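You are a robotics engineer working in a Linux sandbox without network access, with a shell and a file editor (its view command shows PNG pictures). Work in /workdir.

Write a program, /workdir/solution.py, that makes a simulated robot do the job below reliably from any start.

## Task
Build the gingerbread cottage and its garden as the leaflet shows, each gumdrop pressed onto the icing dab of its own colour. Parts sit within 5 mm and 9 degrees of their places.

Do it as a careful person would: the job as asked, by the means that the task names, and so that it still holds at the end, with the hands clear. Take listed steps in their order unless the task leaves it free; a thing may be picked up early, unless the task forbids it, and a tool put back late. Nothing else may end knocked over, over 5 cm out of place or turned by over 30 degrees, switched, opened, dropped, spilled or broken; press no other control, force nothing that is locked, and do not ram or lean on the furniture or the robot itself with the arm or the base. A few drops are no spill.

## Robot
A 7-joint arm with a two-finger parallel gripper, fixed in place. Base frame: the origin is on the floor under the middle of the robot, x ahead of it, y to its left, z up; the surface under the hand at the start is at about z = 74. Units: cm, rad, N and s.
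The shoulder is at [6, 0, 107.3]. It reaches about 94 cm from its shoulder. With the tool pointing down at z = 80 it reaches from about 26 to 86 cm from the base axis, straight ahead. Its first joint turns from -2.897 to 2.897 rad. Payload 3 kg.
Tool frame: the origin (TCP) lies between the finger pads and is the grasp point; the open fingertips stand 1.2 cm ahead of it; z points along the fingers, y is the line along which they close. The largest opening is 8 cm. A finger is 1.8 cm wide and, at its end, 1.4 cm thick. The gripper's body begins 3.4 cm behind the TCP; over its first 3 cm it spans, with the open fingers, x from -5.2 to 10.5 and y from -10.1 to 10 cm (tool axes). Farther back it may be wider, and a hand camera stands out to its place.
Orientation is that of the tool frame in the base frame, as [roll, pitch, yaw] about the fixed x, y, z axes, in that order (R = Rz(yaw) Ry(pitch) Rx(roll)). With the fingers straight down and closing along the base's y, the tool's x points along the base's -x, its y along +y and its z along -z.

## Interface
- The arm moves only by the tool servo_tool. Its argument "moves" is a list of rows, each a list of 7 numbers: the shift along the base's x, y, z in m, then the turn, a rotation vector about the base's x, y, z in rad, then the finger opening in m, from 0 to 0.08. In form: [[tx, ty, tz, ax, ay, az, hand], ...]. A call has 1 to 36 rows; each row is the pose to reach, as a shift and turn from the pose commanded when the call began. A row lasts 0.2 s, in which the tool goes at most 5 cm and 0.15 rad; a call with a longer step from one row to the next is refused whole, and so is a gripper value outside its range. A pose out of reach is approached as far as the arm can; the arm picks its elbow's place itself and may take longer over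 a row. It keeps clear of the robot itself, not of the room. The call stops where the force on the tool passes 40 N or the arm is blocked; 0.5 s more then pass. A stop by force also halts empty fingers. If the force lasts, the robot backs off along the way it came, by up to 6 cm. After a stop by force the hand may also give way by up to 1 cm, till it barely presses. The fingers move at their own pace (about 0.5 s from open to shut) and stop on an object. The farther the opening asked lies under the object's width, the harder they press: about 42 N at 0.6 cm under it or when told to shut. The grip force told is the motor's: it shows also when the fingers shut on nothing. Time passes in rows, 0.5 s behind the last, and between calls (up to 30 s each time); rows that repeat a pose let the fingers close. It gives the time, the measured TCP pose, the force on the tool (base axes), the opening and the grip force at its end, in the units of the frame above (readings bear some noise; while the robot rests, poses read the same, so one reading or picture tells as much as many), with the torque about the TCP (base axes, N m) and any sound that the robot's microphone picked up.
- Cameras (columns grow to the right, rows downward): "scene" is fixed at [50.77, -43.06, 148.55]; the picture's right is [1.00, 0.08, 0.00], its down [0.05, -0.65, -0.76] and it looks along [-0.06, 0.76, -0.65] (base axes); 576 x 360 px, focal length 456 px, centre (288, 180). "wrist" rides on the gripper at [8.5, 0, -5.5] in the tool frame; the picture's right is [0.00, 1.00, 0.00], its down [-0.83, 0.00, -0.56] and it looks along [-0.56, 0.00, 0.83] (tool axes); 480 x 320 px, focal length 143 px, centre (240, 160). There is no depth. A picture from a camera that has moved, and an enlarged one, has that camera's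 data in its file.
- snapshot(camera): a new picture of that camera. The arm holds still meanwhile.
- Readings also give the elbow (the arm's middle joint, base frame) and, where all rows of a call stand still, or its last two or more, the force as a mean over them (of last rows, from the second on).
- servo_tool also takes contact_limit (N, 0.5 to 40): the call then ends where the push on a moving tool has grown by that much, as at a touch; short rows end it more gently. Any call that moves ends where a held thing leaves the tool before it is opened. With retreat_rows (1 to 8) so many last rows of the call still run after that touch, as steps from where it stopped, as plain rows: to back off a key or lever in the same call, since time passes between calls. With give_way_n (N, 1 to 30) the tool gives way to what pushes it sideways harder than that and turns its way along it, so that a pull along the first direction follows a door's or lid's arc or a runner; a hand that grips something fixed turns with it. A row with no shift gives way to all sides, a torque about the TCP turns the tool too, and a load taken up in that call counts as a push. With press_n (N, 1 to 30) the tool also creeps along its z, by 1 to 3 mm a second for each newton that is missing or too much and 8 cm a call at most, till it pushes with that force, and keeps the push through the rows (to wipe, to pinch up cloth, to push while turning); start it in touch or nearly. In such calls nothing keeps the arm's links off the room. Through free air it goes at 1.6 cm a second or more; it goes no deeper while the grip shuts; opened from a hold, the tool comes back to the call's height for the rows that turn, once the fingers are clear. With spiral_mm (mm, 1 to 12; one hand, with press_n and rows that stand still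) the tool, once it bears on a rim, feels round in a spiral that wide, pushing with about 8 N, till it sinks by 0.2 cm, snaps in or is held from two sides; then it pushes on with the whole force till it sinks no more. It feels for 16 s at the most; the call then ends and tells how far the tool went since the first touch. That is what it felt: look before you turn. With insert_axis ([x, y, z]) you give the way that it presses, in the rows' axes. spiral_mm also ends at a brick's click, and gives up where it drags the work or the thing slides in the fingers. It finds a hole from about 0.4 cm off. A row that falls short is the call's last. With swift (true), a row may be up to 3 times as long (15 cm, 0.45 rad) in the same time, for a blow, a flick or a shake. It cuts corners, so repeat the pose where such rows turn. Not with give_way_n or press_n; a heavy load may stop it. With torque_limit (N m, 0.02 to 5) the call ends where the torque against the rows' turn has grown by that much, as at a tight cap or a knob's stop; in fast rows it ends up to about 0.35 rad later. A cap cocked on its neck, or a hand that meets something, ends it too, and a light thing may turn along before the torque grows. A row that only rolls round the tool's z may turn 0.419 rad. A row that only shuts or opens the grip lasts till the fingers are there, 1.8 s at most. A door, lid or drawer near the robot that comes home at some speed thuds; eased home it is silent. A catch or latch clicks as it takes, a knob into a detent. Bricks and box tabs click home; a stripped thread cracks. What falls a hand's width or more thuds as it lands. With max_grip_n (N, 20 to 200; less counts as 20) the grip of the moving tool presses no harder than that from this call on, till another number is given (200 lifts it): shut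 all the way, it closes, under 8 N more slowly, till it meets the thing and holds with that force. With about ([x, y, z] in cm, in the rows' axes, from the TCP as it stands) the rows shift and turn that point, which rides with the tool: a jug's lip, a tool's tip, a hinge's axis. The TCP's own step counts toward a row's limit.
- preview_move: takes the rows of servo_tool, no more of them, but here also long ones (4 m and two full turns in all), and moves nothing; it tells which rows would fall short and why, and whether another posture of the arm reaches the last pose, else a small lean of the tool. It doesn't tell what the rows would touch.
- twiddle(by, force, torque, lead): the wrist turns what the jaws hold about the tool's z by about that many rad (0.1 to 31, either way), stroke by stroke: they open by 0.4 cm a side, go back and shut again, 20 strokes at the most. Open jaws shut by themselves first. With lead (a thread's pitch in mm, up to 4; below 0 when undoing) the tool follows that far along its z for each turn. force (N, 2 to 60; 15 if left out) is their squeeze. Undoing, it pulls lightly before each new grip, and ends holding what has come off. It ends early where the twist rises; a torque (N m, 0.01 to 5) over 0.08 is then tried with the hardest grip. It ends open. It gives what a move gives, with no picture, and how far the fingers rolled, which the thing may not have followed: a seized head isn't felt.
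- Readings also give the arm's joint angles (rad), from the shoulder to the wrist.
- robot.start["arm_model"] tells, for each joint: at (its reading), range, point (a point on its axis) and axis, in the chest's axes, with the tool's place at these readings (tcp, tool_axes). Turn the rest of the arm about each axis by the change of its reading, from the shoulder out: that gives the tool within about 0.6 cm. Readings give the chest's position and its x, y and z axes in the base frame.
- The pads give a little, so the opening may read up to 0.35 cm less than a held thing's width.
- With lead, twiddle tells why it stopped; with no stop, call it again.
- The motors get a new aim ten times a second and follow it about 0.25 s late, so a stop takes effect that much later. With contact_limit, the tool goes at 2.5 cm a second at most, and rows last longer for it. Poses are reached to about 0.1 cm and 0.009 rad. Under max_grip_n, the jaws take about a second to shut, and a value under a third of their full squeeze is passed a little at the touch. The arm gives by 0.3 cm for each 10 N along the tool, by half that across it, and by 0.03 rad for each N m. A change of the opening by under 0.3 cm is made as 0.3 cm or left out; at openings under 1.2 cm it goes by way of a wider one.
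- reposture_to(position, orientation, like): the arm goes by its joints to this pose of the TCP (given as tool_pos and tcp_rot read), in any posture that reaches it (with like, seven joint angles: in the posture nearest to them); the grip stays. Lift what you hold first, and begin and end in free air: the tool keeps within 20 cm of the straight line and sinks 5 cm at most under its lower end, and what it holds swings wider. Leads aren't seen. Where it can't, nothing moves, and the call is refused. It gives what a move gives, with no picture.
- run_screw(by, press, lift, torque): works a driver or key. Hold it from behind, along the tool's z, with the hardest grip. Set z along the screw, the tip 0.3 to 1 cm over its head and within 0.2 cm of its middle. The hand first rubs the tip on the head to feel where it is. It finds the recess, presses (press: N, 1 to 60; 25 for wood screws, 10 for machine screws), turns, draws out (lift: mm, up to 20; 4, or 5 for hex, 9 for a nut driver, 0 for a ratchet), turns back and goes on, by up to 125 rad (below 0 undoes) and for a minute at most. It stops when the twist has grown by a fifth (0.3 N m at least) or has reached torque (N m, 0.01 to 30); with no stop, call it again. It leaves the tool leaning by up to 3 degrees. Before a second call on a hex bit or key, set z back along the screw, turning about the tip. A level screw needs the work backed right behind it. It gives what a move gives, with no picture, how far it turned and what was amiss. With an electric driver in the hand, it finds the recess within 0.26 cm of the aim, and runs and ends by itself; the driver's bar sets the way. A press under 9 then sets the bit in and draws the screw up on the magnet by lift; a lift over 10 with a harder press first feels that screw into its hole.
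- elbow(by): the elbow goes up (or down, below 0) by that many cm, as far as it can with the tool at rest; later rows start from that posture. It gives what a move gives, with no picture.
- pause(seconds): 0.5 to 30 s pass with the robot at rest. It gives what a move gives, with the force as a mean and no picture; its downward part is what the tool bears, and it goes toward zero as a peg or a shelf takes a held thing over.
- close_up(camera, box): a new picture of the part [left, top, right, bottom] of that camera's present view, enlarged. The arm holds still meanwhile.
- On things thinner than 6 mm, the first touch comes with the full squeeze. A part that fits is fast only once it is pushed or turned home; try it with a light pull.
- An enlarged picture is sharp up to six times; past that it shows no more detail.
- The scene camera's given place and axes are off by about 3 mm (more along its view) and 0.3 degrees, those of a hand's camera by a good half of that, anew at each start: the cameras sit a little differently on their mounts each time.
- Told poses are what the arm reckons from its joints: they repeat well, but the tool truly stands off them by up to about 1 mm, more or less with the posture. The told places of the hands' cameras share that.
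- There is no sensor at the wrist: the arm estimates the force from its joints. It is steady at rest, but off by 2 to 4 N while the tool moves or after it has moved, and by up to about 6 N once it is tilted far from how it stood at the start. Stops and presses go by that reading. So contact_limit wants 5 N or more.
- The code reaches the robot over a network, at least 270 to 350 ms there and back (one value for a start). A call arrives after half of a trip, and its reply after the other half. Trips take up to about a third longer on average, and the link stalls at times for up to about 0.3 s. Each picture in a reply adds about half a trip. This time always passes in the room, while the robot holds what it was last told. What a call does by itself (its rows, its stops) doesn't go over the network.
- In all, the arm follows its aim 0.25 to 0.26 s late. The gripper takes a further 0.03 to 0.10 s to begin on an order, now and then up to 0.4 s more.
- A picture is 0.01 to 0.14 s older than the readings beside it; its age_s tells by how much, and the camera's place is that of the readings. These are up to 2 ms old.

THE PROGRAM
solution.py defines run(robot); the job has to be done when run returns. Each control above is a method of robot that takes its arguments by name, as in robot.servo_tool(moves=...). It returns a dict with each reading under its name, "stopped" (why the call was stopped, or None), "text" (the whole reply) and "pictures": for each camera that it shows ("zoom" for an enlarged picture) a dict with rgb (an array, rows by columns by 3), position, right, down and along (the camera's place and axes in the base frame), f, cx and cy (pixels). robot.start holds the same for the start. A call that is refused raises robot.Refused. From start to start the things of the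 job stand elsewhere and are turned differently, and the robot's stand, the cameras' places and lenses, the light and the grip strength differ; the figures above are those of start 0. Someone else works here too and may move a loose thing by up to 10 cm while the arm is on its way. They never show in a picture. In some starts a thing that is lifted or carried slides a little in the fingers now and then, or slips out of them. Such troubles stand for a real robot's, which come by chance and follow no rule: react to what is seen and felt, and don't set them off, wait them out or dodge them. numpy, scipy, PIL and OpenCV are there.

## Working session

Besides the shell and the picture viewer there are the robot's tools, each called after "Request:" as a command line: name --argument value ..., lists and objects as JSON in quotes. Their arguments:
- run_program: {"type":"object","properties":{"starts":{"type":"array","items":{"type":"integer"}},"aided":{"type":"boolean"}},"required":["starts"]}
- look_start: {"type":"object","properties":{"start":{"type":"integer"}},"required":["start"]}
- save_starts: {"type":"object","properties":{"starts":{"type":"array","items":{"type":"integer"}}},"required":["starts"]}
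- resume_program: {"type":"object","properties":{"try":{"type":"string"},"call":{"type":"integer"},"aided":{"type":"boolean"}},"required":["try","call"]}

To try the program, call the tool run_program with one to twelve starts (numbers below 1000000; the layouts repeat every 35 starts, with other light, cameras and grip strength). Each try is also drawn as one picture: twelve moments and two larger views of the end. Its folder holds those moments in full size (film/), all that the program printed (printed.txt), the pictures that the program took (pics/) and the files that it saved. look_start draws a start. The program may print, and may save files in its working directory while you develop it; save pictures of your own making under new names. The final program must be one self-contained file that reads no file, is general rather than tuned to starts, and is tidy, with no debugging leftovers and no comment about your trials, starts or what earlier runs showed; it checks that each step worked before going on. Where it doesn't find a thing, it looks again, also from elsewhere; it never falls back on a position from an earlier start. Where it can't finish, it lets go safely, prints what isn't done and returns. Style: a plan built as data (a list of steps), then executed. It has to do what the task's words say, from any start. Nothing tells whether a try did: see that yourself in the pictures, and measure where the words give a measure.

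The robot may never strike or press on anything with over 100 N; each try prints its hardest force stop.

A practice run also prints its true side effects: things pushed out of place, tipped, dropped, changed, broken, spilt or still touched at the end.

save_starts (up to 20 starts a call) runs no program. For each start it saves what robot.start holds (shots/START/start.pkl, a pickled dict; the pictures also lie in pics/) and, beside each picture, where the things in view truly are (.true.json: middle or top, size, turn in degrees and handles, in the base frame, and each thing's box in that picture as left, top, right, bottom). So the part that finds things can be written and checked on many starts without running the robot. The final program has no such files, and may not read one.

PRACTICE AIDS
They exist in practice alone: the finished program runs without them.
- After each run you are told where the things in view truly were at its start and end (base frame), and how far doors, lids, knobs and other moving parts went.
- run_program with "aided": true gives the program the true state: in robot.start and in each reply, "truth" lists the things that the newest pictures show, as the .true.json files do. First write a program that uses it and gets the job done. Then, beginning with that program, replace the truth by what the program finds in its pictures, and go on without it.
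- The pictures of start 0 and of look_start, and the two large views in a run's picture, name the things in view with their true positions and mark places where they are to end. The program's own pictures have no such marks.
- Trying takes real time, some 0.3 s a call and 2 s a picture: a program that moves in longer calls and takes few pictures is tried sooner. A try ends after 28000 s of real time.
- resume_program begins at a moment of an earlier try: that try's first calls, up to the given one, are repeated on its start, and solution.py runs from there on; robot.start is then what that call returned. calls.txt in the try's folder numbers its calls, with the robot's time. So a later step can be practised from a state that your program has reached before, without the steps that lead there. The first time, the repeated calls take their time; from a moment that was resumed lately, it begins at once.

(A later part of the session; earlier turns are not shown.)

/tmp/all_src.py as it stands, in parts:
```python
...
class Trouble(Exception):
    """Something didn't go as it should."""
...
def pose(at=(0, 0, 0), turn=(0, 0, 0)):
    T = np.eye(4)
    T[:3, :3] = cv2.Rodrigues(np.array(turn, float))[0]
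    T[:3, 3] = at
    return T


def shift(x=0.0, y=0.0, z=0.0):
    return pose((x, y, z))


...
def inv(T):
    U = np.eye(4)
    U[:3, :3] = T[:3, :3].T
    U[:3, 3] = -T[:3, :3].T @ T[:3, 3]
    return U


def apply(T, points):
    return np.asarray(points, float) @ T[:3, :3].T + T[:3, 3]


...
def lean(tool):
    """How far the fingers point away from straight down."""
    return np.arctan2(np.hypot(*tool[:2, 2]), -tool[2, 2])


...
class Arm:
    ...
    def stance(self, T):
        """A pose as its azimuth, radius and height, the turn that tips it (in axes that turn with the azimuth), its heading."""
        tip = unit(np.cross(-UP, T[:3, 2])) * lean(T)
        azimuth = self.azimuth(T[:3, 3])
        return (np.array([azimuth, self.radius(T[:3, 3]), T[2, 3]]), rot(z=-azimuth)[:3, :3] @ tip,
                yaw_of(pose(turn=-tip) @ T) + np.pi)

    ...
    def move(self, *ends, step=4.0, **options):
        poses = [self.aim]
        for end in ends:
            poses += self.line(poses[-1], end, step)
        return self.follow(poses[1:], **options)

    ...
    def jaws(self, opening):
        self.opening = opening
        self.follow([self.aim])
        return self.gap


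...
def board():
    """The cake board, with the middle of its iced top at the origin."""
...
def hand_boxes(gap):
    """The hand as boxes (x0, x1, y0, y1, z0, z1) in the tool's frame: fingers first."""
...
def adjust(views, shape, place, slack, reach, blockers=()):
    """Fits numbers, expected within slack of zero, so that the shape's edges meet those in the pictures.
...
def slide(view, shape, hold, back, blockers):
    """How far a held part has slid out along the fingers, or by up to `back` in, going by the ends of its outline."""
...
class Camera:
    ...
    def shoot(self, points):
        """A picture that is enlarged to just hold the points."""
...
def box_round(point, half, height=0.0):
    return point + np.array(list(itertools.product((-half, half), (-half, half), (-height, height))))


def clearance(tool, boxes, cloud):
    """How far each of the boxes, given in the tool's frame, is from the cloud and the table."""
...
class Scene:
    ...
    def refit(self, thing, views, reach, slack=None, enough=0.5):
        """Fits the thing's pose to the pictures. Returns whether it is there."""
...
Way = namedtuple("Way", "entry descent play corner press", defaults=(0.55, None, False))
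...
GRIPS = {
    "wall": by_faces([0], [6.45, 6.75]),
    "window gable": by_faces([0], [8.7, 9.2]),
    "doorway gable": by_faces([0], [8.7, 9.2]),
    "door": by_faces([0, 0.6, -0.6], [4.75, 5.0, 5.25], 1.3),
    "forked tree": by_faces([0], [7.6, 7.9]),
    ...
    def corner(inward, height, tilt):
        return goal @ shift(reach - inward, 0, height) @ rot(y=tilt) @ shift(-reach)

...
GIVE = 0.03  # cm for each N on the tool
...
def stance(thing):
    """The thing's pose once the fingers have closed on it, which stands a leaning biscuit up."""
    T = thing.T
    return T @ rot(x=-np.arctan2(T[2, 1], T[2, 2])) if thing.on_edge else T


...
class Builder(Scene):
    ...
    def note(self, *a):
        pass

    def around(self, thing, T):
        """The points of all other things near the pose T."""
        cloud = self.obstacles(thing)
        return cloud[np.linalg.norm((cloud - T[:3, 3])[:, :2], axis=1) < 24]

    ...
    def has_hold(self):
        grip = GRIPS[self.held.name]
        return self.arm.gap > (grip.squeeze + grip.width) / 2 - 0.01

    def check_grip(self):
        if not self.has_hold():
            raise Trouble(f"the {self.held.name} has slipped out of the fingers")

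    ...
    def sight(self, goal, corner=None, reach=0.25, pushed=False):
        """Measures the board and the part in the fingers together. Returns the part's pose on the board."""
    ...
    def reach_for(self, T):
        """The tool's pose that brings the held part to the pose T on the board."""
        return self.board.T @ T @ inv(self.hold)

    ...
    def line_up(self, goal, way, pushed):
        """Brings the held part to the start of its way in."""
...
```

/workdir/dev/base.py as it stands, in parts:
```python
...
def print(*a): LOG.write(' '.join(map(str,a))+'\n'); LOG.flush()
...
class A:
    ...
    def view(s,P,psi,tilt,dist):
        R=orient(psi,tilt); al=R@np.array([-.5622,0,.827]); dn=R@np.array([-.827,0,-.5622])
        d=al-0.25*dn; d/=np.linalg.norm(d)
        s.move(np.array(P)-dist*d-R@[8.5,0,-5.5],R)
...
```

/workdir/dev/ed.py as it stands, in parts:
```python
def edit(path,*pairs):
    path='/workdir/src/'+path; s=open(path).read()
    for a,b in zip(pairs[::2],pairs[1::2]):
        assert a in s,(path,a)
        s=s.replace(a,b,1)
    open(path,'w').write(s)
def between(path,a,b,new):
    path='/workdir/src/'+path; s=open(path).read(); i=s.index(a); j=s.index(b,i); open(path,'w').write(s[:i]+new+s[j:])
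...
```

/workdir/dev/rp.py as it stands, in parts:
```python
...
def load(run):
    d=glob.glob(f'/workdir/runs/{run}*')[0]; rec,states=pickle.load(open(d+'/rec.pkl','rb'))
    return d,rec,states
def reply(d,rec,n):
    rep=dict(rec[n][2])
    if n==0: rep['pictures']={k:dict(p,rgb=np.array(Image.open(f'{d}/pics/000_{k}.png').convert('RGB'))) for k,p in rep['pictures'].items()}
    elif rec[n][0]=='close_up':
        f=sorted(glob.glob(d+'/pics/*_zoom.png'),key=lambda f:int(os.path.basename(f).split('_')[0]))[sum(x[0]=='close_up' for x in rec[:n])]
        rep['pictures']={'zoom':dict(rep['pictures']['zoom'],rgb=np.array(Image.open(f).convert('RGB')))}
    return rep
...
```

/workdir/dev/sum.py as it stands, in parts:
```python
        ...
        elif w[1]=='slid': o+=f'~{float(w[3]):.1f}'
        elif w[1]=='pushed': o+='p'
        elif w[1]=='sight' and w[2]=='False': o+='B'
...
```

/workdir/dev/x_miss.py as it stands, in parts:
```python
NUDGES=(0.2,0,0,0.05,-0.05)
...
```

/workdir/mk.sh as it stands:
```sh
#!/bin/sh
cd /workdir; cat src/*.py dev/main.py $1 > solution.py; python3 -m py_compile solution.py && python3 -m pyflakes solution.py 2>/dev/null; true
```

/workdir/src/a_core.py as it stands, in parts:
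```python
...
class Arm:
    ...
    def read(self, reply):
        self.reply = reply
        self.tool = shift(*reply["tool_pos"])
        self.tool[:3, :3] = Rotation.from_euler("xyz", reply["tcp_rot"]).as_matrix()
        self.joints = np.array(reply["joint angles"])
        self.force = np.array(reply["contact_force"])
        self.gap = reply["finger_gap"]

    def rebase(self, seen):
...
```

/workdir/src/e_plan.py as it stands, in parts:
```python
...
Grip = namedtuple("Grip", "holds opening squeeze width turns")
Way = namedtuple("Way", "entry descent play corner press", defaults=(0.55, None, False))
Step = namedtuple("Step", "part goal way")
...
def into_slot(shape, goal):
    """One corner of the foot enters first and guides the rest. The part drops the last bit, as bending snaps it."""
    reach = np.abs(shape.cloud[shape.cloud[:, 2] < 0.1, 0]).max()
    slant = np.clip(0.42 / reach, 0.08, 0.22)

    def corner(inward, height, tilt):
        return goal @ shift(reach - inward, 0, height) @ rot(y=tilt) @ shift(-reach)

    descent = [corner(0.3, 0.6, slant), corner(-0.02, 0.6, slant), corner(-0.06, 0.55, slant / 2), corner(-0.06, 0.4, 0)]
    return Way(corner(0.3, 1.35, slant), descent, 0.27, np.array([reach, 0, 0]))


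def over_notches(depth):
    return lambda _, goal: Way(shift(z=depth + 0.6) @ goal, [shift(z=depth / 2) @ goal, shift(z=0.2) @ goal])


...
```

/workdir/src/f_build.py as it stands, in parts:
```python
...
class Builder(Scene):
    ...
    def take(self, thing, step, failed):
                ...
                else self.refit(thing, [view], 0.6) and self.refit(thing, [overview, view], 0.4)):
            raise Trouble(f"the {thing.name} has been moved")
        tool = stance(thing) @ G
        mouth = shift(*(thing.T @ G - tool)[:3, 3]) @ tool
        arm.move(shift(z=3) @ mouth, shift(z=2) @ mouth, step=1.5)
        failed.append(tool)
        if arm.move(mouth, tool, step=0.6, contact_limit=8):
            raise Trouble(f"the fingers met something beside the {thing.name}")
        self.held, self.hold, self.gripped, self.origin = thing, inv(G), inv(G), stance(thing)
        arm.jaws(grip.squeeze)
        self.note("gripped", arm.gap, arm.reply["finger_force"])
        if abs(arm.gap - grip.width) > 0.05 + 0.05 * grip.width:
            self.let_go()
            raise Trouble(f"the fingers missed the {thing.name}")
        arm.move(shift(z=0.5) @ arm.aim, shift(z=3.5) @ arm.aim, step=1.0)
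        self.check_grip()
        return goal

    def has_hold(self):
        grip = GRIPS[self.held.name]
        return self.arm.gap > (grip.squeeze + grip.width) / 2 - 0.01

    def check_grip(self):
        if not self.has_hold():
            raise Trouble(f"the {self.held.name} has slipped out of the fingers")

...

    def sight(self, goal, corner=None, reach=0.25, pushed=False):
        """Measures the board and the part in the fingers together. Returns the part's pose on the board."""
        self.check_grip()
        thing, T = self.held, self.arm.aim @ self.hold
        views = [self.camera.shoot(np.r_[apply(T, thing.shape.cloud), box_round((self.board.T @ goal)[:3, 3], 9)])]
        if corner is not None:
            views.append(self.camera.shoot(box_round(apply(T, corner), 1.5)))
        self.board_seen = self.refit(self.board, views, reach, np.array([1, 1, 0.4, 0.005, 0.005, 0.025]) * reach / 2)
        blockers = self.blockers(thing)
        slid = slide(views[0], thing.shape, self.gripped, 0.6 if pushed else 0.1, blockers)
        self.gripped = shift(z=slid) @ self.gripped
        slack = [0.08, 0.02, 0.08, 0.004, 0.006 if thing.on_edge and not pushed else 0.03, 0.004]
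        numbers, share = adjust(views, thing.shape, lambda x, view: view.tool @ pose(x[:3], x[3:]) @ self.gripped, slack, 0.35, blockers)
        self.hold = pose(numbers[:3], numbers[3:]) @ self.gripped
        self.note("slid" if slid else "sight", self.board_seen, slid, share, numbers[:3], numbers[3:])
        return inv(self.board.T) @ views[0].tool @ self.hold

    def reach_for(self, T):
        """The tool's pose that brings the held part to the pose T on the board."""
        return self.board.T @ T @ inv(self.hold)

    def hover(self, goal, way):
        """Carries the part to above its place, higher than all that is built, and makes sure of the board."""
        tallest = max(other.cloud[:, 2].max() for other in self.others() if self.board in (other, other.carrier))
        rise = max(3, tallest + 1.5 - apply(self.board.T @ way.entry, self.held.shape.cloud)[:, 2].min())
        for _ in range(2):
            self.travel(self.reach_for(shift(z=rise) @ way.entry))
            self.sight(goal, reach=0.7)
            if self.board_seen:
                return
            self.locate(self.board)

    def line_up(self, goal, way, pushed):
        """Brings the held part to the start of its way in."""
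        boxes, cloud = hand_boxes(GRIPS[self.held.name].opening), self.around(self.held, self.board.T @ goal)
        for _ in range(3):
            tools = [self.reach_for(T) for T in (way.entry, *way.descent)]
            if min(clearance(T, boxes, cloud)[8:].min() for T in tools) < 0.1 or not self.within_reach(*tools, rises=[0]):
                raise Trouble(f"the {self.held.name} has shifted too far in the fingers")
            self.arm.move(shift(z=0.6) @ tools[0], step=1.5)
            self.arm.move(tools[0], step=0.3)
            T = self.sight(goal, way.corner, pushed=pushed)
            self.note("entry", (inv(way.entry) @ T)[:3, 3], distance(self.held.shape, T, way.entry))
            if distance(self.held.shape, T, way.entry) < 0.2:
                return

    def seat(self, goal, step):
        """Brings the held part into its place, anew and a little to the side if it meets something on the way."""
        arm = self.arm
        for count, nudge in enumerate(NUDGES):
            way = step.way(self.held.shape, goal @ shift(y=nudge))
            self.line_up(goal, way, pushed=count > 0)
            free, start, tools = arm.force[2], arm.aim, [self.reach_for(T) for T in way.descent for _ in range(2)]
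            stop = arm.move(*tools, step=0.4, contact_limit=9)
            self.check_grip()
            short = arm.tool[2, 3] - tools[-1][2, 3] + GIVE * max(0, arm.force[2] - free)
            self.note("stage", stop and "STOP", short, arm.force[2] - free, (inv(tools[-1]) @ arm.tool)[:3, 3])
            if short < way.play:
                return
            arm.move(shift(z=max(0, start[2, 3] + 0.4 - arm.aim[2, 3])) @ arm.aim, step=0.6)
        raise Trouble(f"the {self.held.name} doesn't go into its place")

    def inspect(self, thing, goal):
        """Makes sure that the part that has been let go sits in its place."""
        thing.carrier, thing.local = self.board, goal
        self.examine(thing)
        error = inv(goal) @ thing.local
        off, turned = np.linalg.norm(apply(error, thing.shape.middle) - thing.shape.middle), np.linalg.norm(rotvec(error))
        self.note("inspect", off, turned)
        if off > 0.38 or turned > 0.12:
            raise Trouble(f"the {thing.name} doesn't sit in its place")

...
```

View /workdir/start0/pics/000_scene.png

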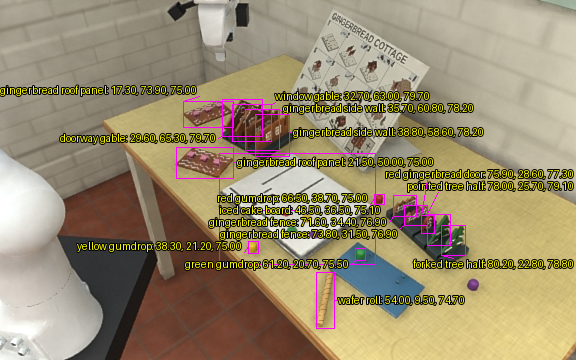

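```bash
cd /workdir/dev && python3 s1.py 028 030 031 037 038 2>&1 | cut -c1-420; grep -n "stage\|STOP\|SOUND\|trouble\|entry" ../runs/038_start111/log.txt | head -30; grep -n -B12 -A3 crash ../runs/031_start106/log.txt | cut -c1-200; cat x_miss.py
```

```text
028_start38  [door 122(0):z-0.19,x0.29,t1 128(3):z0.04,x0.10,t1 151(13):z0.32,x-0.20,t5] [pointe 255(0):z-0.67,x0.06,t-0 260(2):z-0.19,x-0.09,t-0] [fence 294(1):z-0.44,x1.29,t1 301(4):z-0.71,x1.29,t-0 308(8):z-0.53,x1.19,t0 324(15):z0.11,x0.80,t13 332(18):z0.50,x0.75,t13 337(21):z0.61,x0.78,t5]
028_start50  [wafer 181(0):z-0.23,x0.13,t1] [yellow 316(0):z0.17,x0.49,t20]
028_start61  [fence 255(4):z0.51,x-0.38,t11 264(8):z1.17,x-0.32,t5 268(9):z1.03,x-0.40,t-17 275(13):z1.14,x-0.41,t-14 279(14):z1.03,x-0.46,t-20 293(21):z1.30,x-0.39,t-20 304(25):z1.48,x-0.31,t-23 313(30):z1.84,x-0.31,t-32 333(38):z2.01,x-0.24,t-31 338(41):z2.09,x-0.15,t-34]
028_start68  [doorwa 100(0):z-0.42,x-0.02,t-1] [roof 144(0):z-0.27,x0.07,t1] [pointe 228(0):z-0.42,x-0.03,t-0]
030_start70 
030_start71 
030_start74  [wall 30(0):z-0.37,x-0.08,t0] [doorwa 101(0):z-0.61,x0.15,t-0]
030_start76  [roof 145(0):z-0.18,x0.19,t-0 150(2):z-0.17,x0.19,t-4] [roof 174(0):z-0.31,x-0.13,t1] [wafer 195(0):z-0.21,x0.05,t1] [fence 263(0):z-0.17,x-0.28,t-2 275(6):z-0.05,x-0.16,t2]
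030_start77 
030_start79 
031_start105 
031_start106  [roof 170(1):z0.17,x-0.08,t1] [wafer 187(0):z-0.25,x-0.18,t3] [wafer 214(0):z-0.39,x0.15,t15]
031_start107  [roof 170(0):z-0.49,x-0.25,t3] [red gu 333(1):z-0.18,x-0.11,t-0]
031_start108  [fence 293(6):z0.26,x-0.16,t6] [fence 360(4):z0.07,x-0.26,t3]
031_start109 
031_start110  [roof 145(0):z-0.59,x-0.02,t2] [wafer 192(1):z-0.26,x-0.07,t5] [pointe 235(0):z-0.69,x0.06,t-0 240(2):z-0.40,x0.13,t-0]
037_start111  [wall 36(3):z0.01,x0.08,t-3]
037_start112  [wall 35(3):z-0.03,x0.30,t-3]
037_start113  [wall 61(3):z0.05,x0.18,t-3]
038_start111 
038_start112  [wall 51(0):z-0.81,x0.17,t0] [door 103(3):z0.32,x-0.01,t3] [fence 180(3):z0.04,x0.22,t-5]
038_start113  [forked 203(3):z0.13,x0.45,t2 219(9):z0.23,x0.64,t5] [fence 349(3):z0.04,x0.27,t-4]
038_start114  [wall 38(3):z0.31,x0.20,t-0] [wall 72(3):z0.28,x0.05,t0] [wall 99(3):z0.20,x0.20,t-0] [door 145(0):z-0.26,x0.08,t0 154(3):z0.32,x-0.08,t0 164(7):z0.67,x-0.03,t2] [forked 220(3):z0.41,x0.17,t0] [fence 261(3):z0.26,x-0.21,t0] [fence 295(3):z0.26,x0.16,t0] [fence 350(3):z0.30,x0.08,t-0] [fence 381(3):z0.32,x0.04,t-0]
23:33 entry [-0.067 -0.021 0.038] 0.088
24:34 stage None -0.005 -2.8 [-0.069 -0.068 0.004]
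27:40 trouble the wall isn't where it should be
32:47 trouble the wall isn't where it should be
37:54 trouble the wall isn't where it should be
42:61 trouble the wall isn't where it should be
47:68 trouble the wall isn't where it should be
52:75 trouble the wall isn't where it should be
182-225 refit small rack 0.929 [-0.022 -0.107 0.027] [0.0 0.0 0.006]
183-225 choose forked tree 0.361 [0.089 -0.0 7.287] -0.296 0.955
184-229 refit forked tree 0.951 [0.019 0.238 -0.022] [0.011 0.0 -0.016]
185-232 gripped 0.61 4.3
186-235 refit board 0.959 [0.095 0.097 -0.007] [0.001 0.0 -0.003]
187-235 sight True 0.907 [0.013 -0.006 -0.038] [0.005 0.001 -0.003] 0.067
188-239 refit board 0.958 [-0.086 -0.064 0.006] [-0.0 -0.0 0.0]
189-239 sight True 0.944 [0.037 -0.003 -0.051] [0.007 -0.002 0.001] 0.081
190-239 entry 0 [0.032 0.066 -0.027] 0.091
191-241 refit board 0.961 [-0.043 -0.082 -0.025] [0.0 -0.0 -0.001]
192-241 sight True 0.913 [0.023 0.004 -0.051] [0.006 0.001 -0.003] 0.078
193-241 stage None 0.069 [0.03 0.045 0.026] [-2.2 -0.4 -1.4]
194:242 SOUND heard: crash
195-242 STOP stopped in row 12: the force on the tool changed by as much as was asked; the commanded pose now lie [-2.7, 0.5, -2.3]
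196-243 refit board 0.988 [0.058 -0.018 -0.019] [0.0 0.0 0.002]
197-243 sight True 0.297 [0.035 0.015 -0.003] [-0.003 0.0 0.003] 0.057

NUDGES=(0.2,0,0,0.05,-0.05)
PLAN[:]=[PLAN[k] for k in (0,1,4,8,10,11)]
```

```bash
cd /workdir && rm -rf /tmp/src_038 && cp -r src /tmp/src_038 && cd dev && cat ed.py && cat > /tmp/e1.py <<'EOF'
from ed import *
edit(E,'Way = namedtuple("Way", "entry descent play corner press", defaults=(0.55, None, False))',
 '# corner: the one that enters a slot first; perch: the part\'s pose when it stands on the icing over that slot\nWay = namedtuple("Way", "entry descent corner perch press", defaults=(None, None, False))',
 'corner(-0.06, 0.55, slant / 2), corner(-0.06, 0.4, 0)]\n    return Way(corner(0.3, 1.35, slant), descent, 0.27, np.array([reach, 0, 0]))',
 'corner(-0.06, 0.55, slant / 2), corner(-0.06, 0.4, 0)]\n    return Way(corner(0.3, 1.35, slant), descent, np.array([reach, 0, 0]), goal @ shift(z=1.0))',
 'return lambda _, goal: Way(shift(z=depth + 0.6) @ goal,','return lambda _, goal: Way(shift(z=depth + 0.8) @ goal,')
between(F,'    def sight(self','    def reach_for','''    def sight(self, goal, way, reach=0.25, pushed=False):
        """Measures the board and the part in the fingers together. Returns the part's pose on the board."""
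        self.check_grip()
        thing, T, hold = self.held, self.arm.aim @ self.hold, self.gripped
        views = [self.camera.shoot(np.r_[apply(T, thing.shape.cloud), box_round((self.board.T @ goal)[:3, 3], 9)])]
        if way.corner is not None and reach < 0.5:
            views.append(self.camera.shoot(box_round(apply(T, way.corner), 1.5)))
        self.board_seen = self.refit(self.board, views, reach, np.array([1, 1, 0.4, 0.005, 0.005, 0.025]) * reach / 2)
        blockers, slid = self.blockers(thing), 0.0
        if way.perch is None:
            slid = slide(views[0], thing.shape, hold, 0.6 if pushed else 0.1, blockers)
            hold, slack = shift(z=slid) @ hold, [0.08, 0.02, 0.08, 0.004, 0.006 if thing.on_edge and not pushed else 0.03, 0.004]
        else:
            slack = [0.02, 0.02, 0.02, 0.004, 0.006, 0.004]
        play = 0.3 if pushed else 0.08 + 0.3 * np.sin(lean(self.arm.aim))

        def held(x):
            return pose(x[:3], x[3:6]) @ hold @ shift(x[6] if way.perch is not None else 0)

        numbers, share = adjust(views, thing.shape, lambda x, view: view.tool @ held(x), slack + [play], 0.35 + 0.3 * pushed, blockers)
        self.hold = held(numbers)
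        self.note("slid" if slid else "sight", self.board_seen, slid, share, numbers[:3], numbers[3:])
        return inv(self.board.T) @ views[0].tool @ self.hold

''')
edit(F,'self.sight(goal, reach=0.7)','self.sight(goal, way, reach=0.7)','T = self.sight(goal, way.corner, pushed=pushed)','T = self.sight(goal, way, pushed=pushed)',
 'self.held, self.hold, self.gripped, self.origin = thing, inv(G), inv(G), stance(thing)','self.held, self.origin = thing, stance(thing)\n        self.hold = self.gripped = self.planned = inv(G)')
between(F,'    def seat(self','    def inspect','''    def gauge(self, perch):
        """Stands the held biscuit on the icing beside its slot, which either shows or undoes a slide in the fingers."""
        arm, boxes, cloud = self.arm, hand_boxes(self.arm.gap), self.around(self.held, self.board.T @ perch)
        self.hold = self.planned
        tool = max((self.reach_for(perch @ shift(y=side)) for side in (0.95, -0.95)),
                   key=lambda T: clearance(T, boxes, cloud).sum())
        arm.move(shift(z=2.2) @ tool, step=1.5)
        arm.move(shift(z=1.1) @ tool, step=0.4)
        stop = arm.move(tool, tool, step=0.2, contact_limit=8)
        self.note("gauge", stop and "STOP", arm.tool[2, 3] - tool[2, 3], arm.force)
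        self.hold = self.gripped = inv(shift(z=max(0, arm.tool[2, 3] - tool[2, 3])) @ tool) @ tool @ self.planned
        arm.move(shift(z=0.8) @ arm.aim, step=0.4)

    def drops_home(self, goal, perch):
        """Lets the biscuit drop between the fingers and shuts them just over where its top belongs.

        If they meet it there, it stands on the slot's rim, and they take it again.
        """
        arm, grip = self.arm, GRIPS[self.held.name]
        tool, seated = self.reach_for(goal), apply(self.board.T @ goal, self.held.shape.cloud)
        rise = next(z for z in np.arange(0.5, 9, 0.05) if clearance(shift(z=z) @ tool, hand_boxes(0)[:2], seated).min() > 0.3)
        arm.jaws(grip.opening)
        arm.move(shift(z=rise) @ tool, step=0.5)
        arm.jaws(grip.squeeze)
        self.note("pinch", arm.gap, arm.reply["finger_force"], rise)
        if not self.has_hold():
            return True
        arm.jaws(grip.opening)
        self.hold = self.gripped = self.planned
        arm.move(self.reach_for(perch), step=0.4)
        arm.jaws(grip.squeeze)
        self.check_grip()
        return False

    def seat(self, goal, step):
        """Brings the held part into its place, anew and a little to the side if it meets something on the way."""
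        arm = self.arm
        for count, nudge in enumerate(NUDGES):
            way = step.way(self.held.shape, goal @ shift(y=nudge))
            if way.perch is not None:
                self.gauge(way.perch)
            self.line_up(goal, way, pushed=count > 0)
            free, start, tools = arm.force[2], arm.aim, [self.reach_for(T) for T in way.descent for _ in range(2)]
            stop = arm.move(*tools, step=0.4, contact_limit=9)
            self.check_grip()
            short = arm.tool[2, 3] - tools[-1][2, 3] + GIVE * max(0, arm.force[2] - free)
            self.note("stage", stop and "STOP", short, arm.force[2] - free, (inv(tools[-1]) @ arm.tool)[:3, 3])
            if short < 0.7 if way.perch is None else self.drops_home(goal, way.perch):
                return
            arm.move(shift(z=max(0, start[2, 3] + 0.4 - arm.aim[2, 3])) @ arm.aim, step=0.6)
        raise Trouble(f"the {self.held.name} doesn't go into its place")

''')
EOF
cp /tmp/e1.py e_tmp.py && python3 e_tmp.py && sed -i "s/        elif w\[1\]=='pushed': o+='p'/        elif w[1]=='pinch': o+='P' if float(w[2])>.52 else ''\n        elif w[1]=='gauge': o+=('G' if w[2]!='None' else '')+(f'g{float(w[3]):.2f}' if abs(float(w[3]))>.1 else '')/" sum.py && cd .. && ./mk.sh dev/x_miss.py
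```

```text
def edit(path,*pairs):
    path='/workdir/src/'+path; s=open(path).read()
    for a,b in zip(pairs[::2],pairs[1::2]):
        assert a in s,(path,a)
        s=s.replace(a,b,1)
    open(path,'w').write(s)
def between(path,a,b,new):
    path='/workdir/src/'+path; s=open(path).read(); i=s.index(a); j=s.index(b,i); open(path,'w').write(s[:i]+new+s[j:])
A,B,C,D,E,F='a_core.py b_shapes.py c_view.py d_scene.py e_plan.py f_build.py'.split()
```

Request:
run_program --starts '[111,112,113,114]' --aided true

```text
start 111: the program ran to its end; ended at 208 s after 113 calls; force stops 0; side effects: gb wall0 broken; picture: runs/039_start111/film.png
truly, at the start (base frame, cm): iced cake board middle [70.0, 0.0, 75.1], turned -90.0 degrees; gingerbread side wall middle [74.9, 25.5, 78.2], turned -2.0 degrees; doorway gable middle [75.1, 33.1, 79.7], turned -2.0 degrees; gingerbread roof panel middle [57.9, 25.5, 75.0], turned -130.0 degrees; gingerbread fence middle [77.9, -20.6, 76.9], turned -3.0 degrees; gingerbread side wall middle [74.8, 21.7, 78.2], turned -2.0 degrees; window gable middle [75.0, 29.3, 79.7], turned -2.0 degrees; gingerbread roof panel middle [61.5, 51.3, 75.0], turned 39.0 degrees; gingerbread fence middle [77.7, -24.2, 76.9], turned -3.0 degrees; forked tree half middle [77.2, -35.0, 78.8], turned -3.0 degrees; pointed tree half middle [77.4, -31.4, 79.1], turned -3.0 degrees; red gingerbread door middle [77.6, -27.8, 77.3], turned -3.0 degrees; wafer roll middle [58.7, -18.9, 74.7], turned 99.0 degrees; red gumdrop middle [62.9, -30.2, 75.5], turned -71.0 degrees; yellow gumdrop middle [61.5, -39.4, 75.5], turned -123.0 degrees; green gumdrop middle [69.7, -24.8, 75.5], turned -116.0 degrees
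truly, at the end (base frame, cm): iced cake board middle [70.0, 0.0, 75.1], turned -90.0 degrees; gingerbread side wall middle [-915.3, -1429.9, -5996.6], turned 0.0 degrees; doorway gable middle [75.1, 33.1, 79.7], turned -2.0 degrees; gingerbread roof panel middle [57.9, 25.5, 75.0], turned -130.0 degrees; gingerbread fence middle [77.9, -20.6, 76.9], turned -3.0 degrees; gingerbread side wall middle [73.5, 8.7, 78.4], turned -180.0 degrees; window gable middle [75.0, 29.3, 79.7], turned -2.0 degrees; gingerbread roof panel middle [61.5, 51.3, 75.0], turned 39.0 degrees; gingerbread fence middle [77.7, -24.2, 76.9], turned -3.0 degrees; forked tree half middle [77.2, -35.0, 78.8], turned -3.0 degrees; pointed tree half middle [77.4, -31.4, 79.1], turned -3.0 degrees; red gingerbread door middle [77.6, -27.8, 77.3], turned -3.0 degrees; wafer roll middle [58.7, -18.9, 74.7], turned 99.0 degrees; red gumdrop middle [62.9, -30.2, 75.5], turned -71.0 degrees; yellow gumdrop middle [61.5, -39.4, 75.5], turned -123.0 degrees; green gumdrop middle [69.7, -24.8, 75.5], turned -116.0 degrees
Stopped because the wall isn't where it should be. Not done: wall, door, forked tree, fence, fence.

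start 112: the program ran to its end; ended at 180 s after 93 calls; force stops 0; side effects: gb wall1 broken; picture: runs/039_start112/film.png
truly, at the start (base frame, cm): iced cake board middle [42.8, 43.3, 75.1], turned -51.0 degrees; gingerbread side wall middle [24.8, 60.1, 78.2], turned 39.0 degrees; doorway gable middle [20.1, 66.0, 79.7], turned 39.0 degrees; gingerbread roof panel middle [-1.6, 68.9, 75.0], turned -123.0 degrees; gingerbread fence middle [67.7, 30.5, 76.9], turned 41.0 degrees; gingerbread side wall middle [27.2, 57.1, 78.2], turned 39.0 degrees; window gable middle [22.4, 63.0, 79.7], turned 39.0 degrees; gingerbread roof panel middle [13.4, 79.7, 75.0], turned -24.0 degrees; gingerbread fence middle [70.1, 27.8, 76.9], turned 41.0 degrees; forked tree half middle [77.2, 19.6, 78.8], turned 41.0 degrees; pointed tree half middle [74.8, 22.4, 79.1], turned 41.0 degrees; red gingerbread door middle [72.5, 25.1, 77.3], turned 41.0 degrees; wafer roll middle [77.1, 8.7, 74.7], turned 158.0 degrees; red gumdrop middle [69.1, 3.1, 75.0], turned -178.0 degrees; yellow gumdrop middle [37.1, 25.6, 75.0], turned -160.0 degrees; green gumdrop middle [56.9, 13.6, 75.5], turned -89.0 degrees
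truly, at the end (base frame, cm): iced cake board middle [42.7, 43.4, 75.1], turned -51.0 degrees; gingerbread side wall middle [24.8, 60.1, 78.2], turned 39.0 degrees; doorway gable middle [20.1, 66.0, 79.7], turned 39.0 degrees; gingerbread roof panel middle [-1.6, 68.9, 75.0], turned -123.0 degrees; gingerbread fence middle [67.7, 30.5, 76.9], turned 41.0 degrees; gingerbread side wall middle [74.7, -1948.1, -5996.6], turned -141.0 degrees; window gable middle [22.4, 63.0, 79.7], turned 39.0 degrees; gingerbread roof panel middle [13.4, 79.7, 75.0], turned -24.0 degrees; gingerbread fence middle [70.1, 27.8, 76.9], turned 41.0 degrees; forked tree half middle [77.2, 19.6, 78.8], turned 41.0 degrees; pointed tree half middle [74.8, 22.4, 79.1], turned 41.0 degrees; red gingerbread door middle [72.5, 25.1, 77.3], turned 41.0 degrees; wafer roll middle [77.1, 8.7, 74.7], turned 158.0 degrees; red gumdrop middle [69.1, 3.1, 75.0], turned -178.0 degrees; yellow gumdrop middle [37.1, 25.6, 75.0], turned -160.0 degrees; green gumdrop middle [56.9, 13.6, 75.5], turned -89.0 degrees
Stopped because the wall isn't where it should be. Not done: wall, wall, door, forked tree, fence, fence.

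start 113: the program ran to its end; ended at 166 s after 84 calls; force stops 0; side effects: gb wall1 broken; picture: runs/039_start113/film.png
truly, at the start (base frame, cm): iced cake board middle [52.5, 47.0, 75.1], turned -41.0 degrees; gingerbread side wall middle [39.8, 69.0, 78.2], turned 47.0 degrees; doorway gable middle [34.3, 74.2, 79.7], turned 47.0 degrees; gingerbread roof panel middle [21.1, 51.2, 75.0], turned 78.0 degrees; gingerbread fence middle [69.8, 32.5, 76.9], turned 40.0 degrees; gingerbread side wall middle [42.5, 66.3, 78.2], turned 47.0 degrees; window gable middle [37.0, 71.6, 79.7], turned 47.0 degrees; gingerbread roof panel middle [17.7, 82.7, 75.0], turned 156.0 degrees; gingerbread fence middle [72.1, 29.8, 76.9], turned 40.0 degrees; forked tree half middle [79.0, 21.5, 78.8], turned 40.0 degrees; pointed tree half middle [76.7, 24.3, 79.1], turned 40.0 degrees; red gingerbread door middle [74.4, 27.0, 77.3], turned 40.0 degrees; wafer roll middle [78.0, 35.0, 74.7], turned 46.0 degrees; red gumdrop middle [58.7, 15.0, 75.0], turned 66.0 degrees; yellow gumdrop middle [53.8, 12.9, 75.0], turned 153.0 degrees; green gumdrop middle [65.9, 4.6, 75.0], turned 110.0 degrees
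truly, at the end (base frame, cm): iced cake board middle [52.5, 47.0, 75.1], turned -41.0 degrees; gingerbread side wall middle [39.8, 69.0, 78.2], turned 47.0 degrees; doorway gable middle [34.3, 74.2, 79.7], turned 47.0 degrees; gingerbread roof panel middle [21.1, 51.2, 75.0], turned 78.0 degrees; gingerbread fence middle [69.8, 32.5, 76.9], turned 40.0 degrees; gingerbread side wall middle [81.5, -1948.3, -5996.6], turned 49.0 degrees; window gable middle [37.0, 71.6, 79.7], turned 47.0 degrees; gingerbread roof panel middle [17.7, 82.7, 75.0], turned 156.0 degrees; gingerbread fence middle [72.1, 29.8, 76.9], turned 40.0 degrees; forked tree half middle [79.0, 21.5, 78.8], turned 40.0 degrees; pointed tree half middle [76.7, 24.3, 79.1], turned 40.0 degrees; red gingerbread door middle [74.4, 27.0, 77.3], turned 40.0 degrees; wafer roll middle [78.0, 35.0, 74.7], turned 46.0 degrees; red gumdrop middle [58.7, 15.0, 75.0], turned 66.0 degrees; yellow gumdrop middle [53.8, 12.9, 75.0], turned 153.0 degrees; green gumdrop middle [65.9, 4.6, 75.0], turned 110.0 degrees
Stopped because the wall isn't where it should be. Not done: wall, wall, door, forked tree, fence, fence.

start 114: the program ran to its end; ended at 332 s after 179 calls; force stops 0; side effects: none; picture: runs/039_start114/film.png
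truly, at the start (base frame, cm): iced cake board middle [49.2, 38.4, 75.1], turned -140.0 degrees; gingerbread side wall middle [36.0, 62.7, 78.2], turned 12.0 degrees; doorway gable middle [34.4, 70.2, 79.7], turned 12.0 degrees; gingerbread roof panel middle [24.6, 45.1, 75.0], turned 49.0 degrees; gingerbread fence middle [71.2, 31.5, 76.9], turned 42.0 degrees; gingerbread side wall middle [36.8, 59.0, 78.2], turned 12.0 degrees; window gable middle [35.2, 66.5, 79.7], turned 12.0 degrees; gingerbread roof panel middle [11.3, 70.8, 75.0], turned 83.0 degrees; gingerbread fence middle [73.6, 28.8, 76.9], turned 42.0 degrees; forked tree half middle [80.8, 20.7, 78.8], turned 42.0 degrees; pointed tree half middle [78.4, 23.4, 79.1], turned 42.0 degrees; red gingerbread door middle [76.0, 26.1, 77.3], turned 42.0 degrees; wafer roll middle [76.1, 5.2, 75.0], turned -175.0 degrees; red gumdrop middle [72.1, 16.8, 75.5], turned 9.0 degrees; yellow gumdrop middle [83.4, 29.6, 75.0], turned 139.0 degrees; green gumdrop middle [86.5, 12.9, 75.0], turned 75.0 degrees
truly, at the end (base frame, cm): iced cake board middle [49.2, 38.3, 75.1], turned -140.0 degrees; gingerbread side wall middle [51.7, 35.8, 78.4], turned 130.0 degrees; doorway gable middle [34.4, 70.2, 79.7], turned 12.0 degrees; gingerbread roof panel middle [24.6, 45.1, 75.0], turned 49.0 degrees; gingerbread fence middle [71.2, 31.5, 76.9], turned 42.0 degrees; gingerbread side wall middle [58.2, 41.2, 78.4], turned -50.0 degrees; window gable middle [35.2, 66.5, 79.7], turned 12.0 degrees; gingerbread roof panel middle [11.3, 70.8, 75.0], turned 83.0 degrees; gingerbread fence middle [73.6, 28.8, 76.9], turned 42.0 degrees; forked tree half middle [80.8, 20.7, 78.8], turned 42.0 degrees; pointed tree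 half middle [78.4, 23.4, 79.1], turned 42.0 degrees; red gingerbread door middle [52.3, 44.1, 77.2], turned 130.0 degrees; wafer roll middle [76.1, 5.2, 75.0], turned -175.0 degrees; red gumdrop middle [72.1, 16.8, 75.5], turned 9.0 degrees; yellow gumdrop middle [83.4, 29.6, 75.0], turned 139.0 degrees; green gumdrop middle [86.5, 12.9, 75.0], turned 75.0 degrees
Stopped because the door isn't where it should be. Not done: door, forked tree, fence, fence.
```

```bash
cd /workdir/dev && python3 sum.py 039; for s in 111 112 113; do echo == $s; grep -B9 -A2 crash ../runs/039_start$s/log.txt | cut -c1-190; done; grep "pinch\|gauge\|trouble" ../runs/039_start114/log.txt | cut -c1-120
```

```text
039_start111: |17 wal es |46 wal es.56P<73  heard: crash><73 wall has slipped out of fingers><83 wall isn't where it should be><90 wall isn't where it should be><97 wall isn't where it should be><104 wall isn't where it should be><111 wall isn't where it should be> END 113
   PRINTED: Stopped because the wall isn't where it should be. Not done: wall, door, forked tree, fence, fence.
039_start112: |17 wal <27 STOP  the held thing left the tool; t><27 wall has slipped out of fingers>esP<61  heard: crash><61 wall has slipped out of fingers><70 wall isn't where it should be><77 wall isn't where it should be><84 wall isn't where it should be><91 wall isn't where it should be> END 93
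   PRINTED: Stopped because the wall isn't where it should be. Not done: wall, wall, door, forked tree, fence, fence.
039_start113: |17 wal es.74<41  heard: crash><47 wall isn't where it should be><54 wall isn't where it should be><61 wall isn't where it should be><68 wall isn't where it should be><75 wall isn't where it should be><82 wall isn't where it should be> END 84
   PRINTED: Stopped because the wall isn't where it should be. Not done: wall, wall, door, forked tree, fence, fence.
039_start114: |17 wal eS.50Pees |65 wal es.43Pees |113 doo es.39P<140 door has slipped out of fingers><149 door isn't where it should be><156 door isn't where it should be><163 door isn't where it should be><170 door isn't where it should be><177 door isn't where it should be> END 179
   PRINTED: Stopped because the door isn't where it should be. Not done: door, forked tree, fence, fence.
== 111
55 gripped 0.58 5.7
58 refit board 0.995 [-0.082 0.051 -0.006] [0.0 0.001 0.0]
58 sight True 0.0 1.0 [-0.003 -0.001 -0.002] [0.003 -0.001 0.002 -0.069]
61 gauge None -0.023 [-1.4 0.0 0.8]
66 refit board 0.988 [0.006 -0.043 0.015] [0.0 0.0 -0.001]
66 sight True 0.0 0.97 [-0.0 0.0 -0.003] [0.003 0.001 0.002 -0.003]
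66 entry [0.044 0.023 -0.061] 0.112
67 stage None 0.563 5.6 [0.079 -0.114 -0.395]
70 pinch 0.56 4.8 1.4
73 SOUND heard: crash
73 trouble the wall has slipped out of the fingers
78 spot big rack 0.69 [0.0 0.25 -0.001]
== 112
42 gripped 0.58 7.0
46 refit board 0.984 [0.001 0.05 0.152] [0.001 0.0 -0.002]
46 sight True 0.0 0.94 [-0.001 -0.008 0.001] [-0.001 -0.003 0.002 -0.03]
49 gauge None 0.07 [2.8 -1.2 1.2]
54 refit board 0.971 [-0.016 0.011 0.022] [0.0 0.0 0.001]
54 sight True 0.0 0.987 [0.001 -0.0 0.002] [0.001 0.005 0.0 0.022]
54 entry [0.069 0.063 -0.02] 0.125
55 stage None -0.002 0.1 [-0.083 0.044 -0.006]
58 pinch 0.54 0.1 1.35
61 SOUND heard: crash
61 trouble the wall has slipped out of the fingers
66 spot big rack 0.635 [0.0 -0.25 -0.05]
== 113
23 refit wall 0.98 [0.063 -0.017 0.003] [0.005 0.0 -0.002]
26 gripped 0.58 7.1
29 refit board 1.0 [0.182 0.255 0.017] [0.0 -0.0 0.0]
29 sight True 0.0 0.96 [-0.0 -0.0 0.005] [0.001 0.001 0.001 -0.001]
32 gauge None 0.07 [0.1 -0.8 -0.3]
37 refit board 1.0 [-0.067 0.027 0.042] [0.0 -0.0 0.002]
37 sight True 0.0 0.958 [0.0 -0.004 -0.005] [0.001 -0.0 0.0 0.008]
37 entry [0.022 0.007 -0.017] 0.078
38 stage None 0.739 8.2 [0.162 -0.077 -0.493]
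41 SOUND heard: crash
41 pinch 0.41 0.0 1.3
45 refit board 0.962 [-0.029 -0.029 0.037] [-0.0 0.0 -0.001]
32 gauge None 0.002 [1.8 -1.3 -0.3]
41 pinch 0.59 4.7 1.4
48 gauge None 0.031 [1.8 0.2 0.3]
61 pinch 0.38 0.0 1.35
80 gauge None -0.028 [2.5 -1.5 -0.7]
89 pinch 0.59 3.9 1.4
96 gauge None 0.026 [1.2 -1.4 1.5]
109 pinch 0.38 0.1 1.35
128 gauge None 0.01 [1.9 -1.8 1.2]
137 pinch 0.59 4.3 1.0
140 trouble the door has slipped out of the fingers
149 trouble the door isn't where it should be
156 trouble the door isn't where it should be
163 trouble the door isn't where it should be
170 trouble the door isn't where it should be
177 trouble the door isn't where it should be
```

```bash
cd /workdir/dev && cat > w1.py <<'EOF'
from rp import *
run,a,b,name=sys.argv[1],int(sys.argv[2]),int(sys.argv[3]),sys.argv[4]
d,rec,st=load(run)
for n in range(a,b+1):
    k,kw,r=rec[n]
    if 'tool_pos' not in r: print(n,k); continue
    L=[t for t in r.get('truth',[]) if name in t['name'] and np.linalg.norm(np.array(t['centre'])-r['tool_pos'])<12]
    print(n,k,len(kw.get('moves',[])),kw.get('moves',[[0]*7])[-1][6],np.round(r['tool_pos'],2),np.round(r['contact_force'],1),r['finger_gap'],r['finger_force'],[(t['centre'],t['tilt']) for t in L],list(r['pictures']))
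EOF
python3 w1.py 039_start111 66 74 wall; python3 w1.py 039_start113 37 42 wall;  python3 w1.py 039_start112 54 62 wall; python3 w1.py 039_start114 133 141 door; python3 -c "
from rp import *
d,rec,st=load('039_start111'); print(rec[73][2]['text'])"
```

```text
66 close_up
67 servo_tool 10 0.0046 [73.79  0.52 82.94] [1.8 1.  4.7] 0.59 5.0 [([73.7, 0.5, 79.5], 0), ([73.5, 8.7, 78.4], 0)] []
68 servo_tool 1 0.015 [73.77  0.56 82.92] [-0.8  0.7 -1.6] 1.49 0.0 [([73.5, 0.3, 78.9], 5), ([73.5, 8.7, 78.4], 0)] []
69 servo_tool 3 0.015 [73.57  0.37 83.57] [-1.3  0.9 -2. ] 1.49 0.0 [([73.5, 0.3, 78.9], 5), ([73.5, 8.7, 78.4], 0)] []
70 servo_tool 1 0.0046 [73.57  0.36 83.58] [-1.4  1.1 -1.9] 0.56 4.8 [([73.5, 0.3, 78.9], 5), ([73.5, 8.7, 78.4], 0)] []
71 servo_tool 1 0.015 [73.57  0.36 83.57] [-1.5  0.9 -1.9] 1.46 0.1 [([73.5, 0.3, 78.9], 5), ([73.5, 8.7, 78.4], 0)] []
72 servo_tool 2 0.015 [73.6   0.59 83.22] [-1.8 -0.3 -0.6] 1.46 0.0 [([73.5, 0.3, 78.9], 5), ([73.5, 8.7, 78.4], 0)] []
73 servo_tool 1 0.0046 [73.6   0.59 83.17] [-2.  -0.7 -0.3] 0.4 0.1 [([73.5, 8.7, 78.4], 0)] []
74 servo_tool 2 0.0046 [73.57  0.6  85.16] [-1.4 -0.4 -0.4] 0.4 0.0 [([73.5, 8.7, 78.4], 0)] []
37 close_up
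38 servo_tool 10 0.0046 [48.36 55.55 83.06] [2.  1.3 7.2] 0.58 7.6 [([48.3, 55.7, 79.4], 0)] []
39 servo_tool 1 0.015 [48.36 55.51 83.05] [ 0.2 -0.2 -0.6] 1.48 0.0 [([48.3, 55.4, 79.0], 5)] []
40 servo_tool 2 0.015 [48.31 55.27 83.48] [ 1.2 -0.3 -2. ] 1.48 0.1 [([48.3, 55.4, 79.0], 5)] []
41 servo_tool 1 0.0046 [48.32 55.29 83.49] [ 0.8 -0.2 -1.7] 0.41 0.0 [] []
42 servo_tool 1 0.015 [48.32 55.29 83.49] [ 0.8 -0.3 -1.8] 1.51 0.1 [] []
54 close_up
55 servo_tool 10 0.0046 [40.02 52.19 82.67] [-0.3  0.3 -1.8] 0.58 6.2 [([40.0, 52.1, 78.9], 1)] []
56 servo_tool 1 0.015 [40.03 52.19 82.69] [ 0.2 -0.2 -1.3] 1.47 0.1 [([40.0, 52.2, 78.5], 0)] []
57 servo_tool 2 0.015 [40.   52.4  83.65] [ 1.3 -0.2 -0.2] 1.47 0.0 [([40.0, 52.2, 78.5], 0)] []
58 servo_tool 1 0.0046 [40.02 52.4  83.66] [ 0.8 -0.4 -0.3] 0.54 0.1 [([40.0, 52.2, 78.5], 0)] []
59 servo_tool 1 0.015 [40.02 52.4  83.66] [ 0.9 -0.3 -0.3] 1.44 0.0 [([40.0, 52.2, 78.5], 0)] []
60 servo_tool 2 0.015 [40.1  52.27 83.21] [ 1.9 -0.3  0.2] 1.44 0.0 [([40.0, 52.2, 78.5], 0)] []
61 servo_tool 1 0.0046 [40.07 52.26 83.18] [ 1.2 -0.6  0.7] 0.38 0.1 [] []
62 servo_tool 2 0.0046 [40.05 52.25 85.18] [ 1.2 -0.6 -1.4] 0.38 0.1 [] []
133 close_up
134 servo_tool 11 0.0046 [51.5  45.64 81.27] [ 0.  -1.1  5. ] 0.59 3.7 [([51.9, 45.2, 78.6], 1)] []
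135 servo_tool 1 0.013000000000000001 [51.49 45.64 81.26] [ 1.  -1.7 -0.8] 1.28 0.0 [([51.7, 45.1, 78.5], 4)] []
136 servo_tool 2 0.013000000000000001 [51.29 45.41 81.6 ] [ 1.9 -1.4 -2. ] 1.28 0.0 [([51.6, 44.9, 78.5], 7)] []
137 servo_tool 1 0.0046 [51.29 45.41 81.6 ] [ 1.8 -1.2 -2. ] 0.59 4.3 [([51.7, 45.0, 78.5], 1)] []
138 servo_tool 1 0.013000000000000001 [51.29 45.41 81.6 ] [ 1.9 -1.2 -2. ] 1.28 0.1 [([52.3, 44.1, 77.2], 64)] []
139 servo_tool 1 0.013000000000000001 [51.47 45.56 81.6 ] [ 1.7 -0.8 -0.7] 1.28 0.1 [([52.3, 44.1, 77.2], 64)] []
140 servo_tool 1 0.0046 [51.47 45.56 81.6 ] [ 1.6 -1.1 -0.7] 0.38 0.2 [([52.3, 44.1, 77.2], 64)] []
141 servo_tool 2 0.0046 [51.45 45.56 83.56] [ 1.6  0.2 -0.7] 0.38 0.1 [([52.3, 44.1, 77.2], 64)] []
clock: 136.2
tool_pos: [73.6, 0.59, 83.17]
tcp_rot: [-3.138, 0.004, 0.002]
contact_force: [-2.0, -0.7, -0.3]
mean force: [-1.95, -0.68, -0.17]
ft_torque: [0.19, -0.3, -0.14]
finger_gap: 0.4
finger_force: 0.1
joint angles: [-0.396, 0.763, 0.464, 1.676, -0.436, 0.81, -2.88]
elbow: [32.5, -7.1, 125.0]
joints allow a turn about the tool's z of: [5.585, -1.047]
chest position: [-0.01, -0.02, 107.3]
chest axes: [[1.0, 0.0, 0.0], [0.0, 1.0, 0.0], [0.0, 0.0, 1.0]]
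heard: crash
```

```bash
cd /workdir/dev && cat > e_tmp.py <<'EOF'
from ed import *
between(F,'    def gauge(self','    def inspect','''    def gauge(self, perch, pushed):
        """Stands the held biscuit on the icing beside its slot, which either shows or undoes a slide in the fingers.

        One that has been pushed about in them is gripped anew there.
        """
        arm, grip = self.arm, GRIPS[self.held.name]
        boxes, cloud = hand_boxes(grip.opening), self.around(self.held, self.board.T @ perch)
        self.hold = self.planned
        tool = max((self.reach_for(perch @ shift(y=side)) for side in (1.1, -1.1)),
                   key=lambda T: clearance(T, boxes, cloud).sum())
        arm.move(shift(z=2.2) @ tool, step=1.5)
        arm.move(shift(z=1.1) @ tool, step=0.4)
        stop = arm.move(tool, tool, step=0.2, contact_limit=8)
        self.note("gauge", stop and "STOP", arm.tool[2, 3] - tool[2, 3], arm.force)
        if pushed:
            arm.jaws(grip.opening)
            arm.move(tool, step=0.2)
            arm.jaws(grip.squeeze)
        self.hold = self.gripped = inv(shift(z=max(0, arm.tool[2, 3] - tool[2, 3] - 0.04)) @ tool) @ tool @ self.planned
        arm.move(shift(z=0.8) @ arm.aim, step=0.4)

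    def seat(self, goal, step):
        """Brings the held part into its place, anew and a little to the side if it meets something on the way."""
        arm = self.arm
        for count, nudge in enumerate(NUDGES):
            way = step.way(self.held.shape, goal @ shift(y=nudge))
            if way.perch is not None:
                self.gauge(way.perch, pushed=count > 0)
            self.line_up(goal, way, pushed=count > 0)
            free, start, tools = arm.force[2], arm.aim, [self.reach_for(T) for T in way.descent for _ in range(2)]
            stop = arm.move(*tools, step=0.4, contact_limit=9)
            self.check_grip()
            short = arm.tool[2, 3] - tools[-1][2, 3] + GIVE * max(0, arm.force[2] - free)
            self.note("stage", stop and "STOP", short, arm.force[2] - free, (inv(tools[-1]) @ arm.tool)[:3, 3])
            if short < (0.7 if way.perch is None else 0.18):
                return
            arm.move(shift(z=max(0, start[2, 3] + 0.4 - arm.aim[2, 3])) @ arm.aim, step=0.6)
        raise Trouble(f"the {self.held.name} doesn't go into its place")

''')
edit(E,'corner(-0.06, 0.55, slant / 2), corner(-0.06, 0.4, 0)]','corner(-0.06, 0.5, slant / 2), corner(-0.06, 0.3, 0)]')
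EOF
python3 e_tmp.py; cat > g1.py <<'EOF'
from rp import *
import collections
G=collections.defaultdict(list)
for run in sorted(os.path.basename(r) for k in sys.argv[1:] for r in glob.glob(f'/workdir/runs/{k}*')):
    d,rec,st=load(run)
    for n,(k,kw,r) in enumerate(rec):
        if k!='servo_tool' or 'truth' not in r: continue
        ask=round(kw['moves'][-1][6]*100,2)
        if ask in(.46,1.44,1.2,1.75):
            held=any(np.linalg.norm(np.array(t['centre'])-r['tool_pos'])<5.2 and 'board' not in t['name'] for t in r['truth'])
            G[ask,r['finger_force']>1.2].append((r['finger_gap'],r['finger_force']))
for k in sorted(G):
    a=np.array(G[k]); print(k,len(a),'gap',np.percentile(a[:,0],[0,1,50,99,100]),'force',np.percentile(a[:,1],[0,1,50,99,100]))
EOF
python3 g1.py 030 031 037 038 039; cd .. && ./mk.sh dev/x_miss.py
```

```text
(0.46, False) 19 gap [0.36  0.364 0.38  0.517 0.54 ] force [0.    0.    0.1   0.182 0.2  ]
(0.46, True) 1077 gap [0.55 0.55 0.59 0.7  0.84] force [ 3.1    3.3    6.    19.124 19.7  ]
(1.2, False) 4 gap [1.15  1.151 1.17  1.17  1.17 ] force [0.    0.    0.    0.097 0.1  ]
(1.2, True) 64 gap [1.32 1.32 1.33 1.36 1.36] force [3.    3.189 5.8   9.674 9.8  ]
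(1.44, True) 113 gap [1.64 1.64 1.66 1.68 1.68] force [ 3.4    3.712  9.6   12.676 12.9  ]
(1.75, False) 1 gap [2.02 2.02 2.02 2.02 2.02] force [1. 1. 1. 1. 1.]
(1.75, True) 136 gap [1.92 1.92 1.95 2.   2.  ] force [ 3.3    3.3    9.85  14.465 14.6  ]
```

```bash
cd /workdir/dev && cat > e_tmp.py <<'EOF'
from ed import *
edit(A,'        self.gap = reply["finger_gap"]\n','        self.gap, self.grip_force = reply["finger_gap"], reply["finger_force"]\n')
between(F,'    def has_hold','    def check_grip','''    def has_hold(self):
        return self.arm.grip_force > 0.6

''')
edit(F,'if abs(arm.gap - grip.width) > 0.05 + 0.05 * grip.width:','if not self.has_hold() or abs(arm.gap - grip.width) > 0.05 + 0.05 * grip.width:')
EOF
python3 e_tmp.py; cd .. && ./mk.sh dev/x_miss.py
```

```text
(no output)
```

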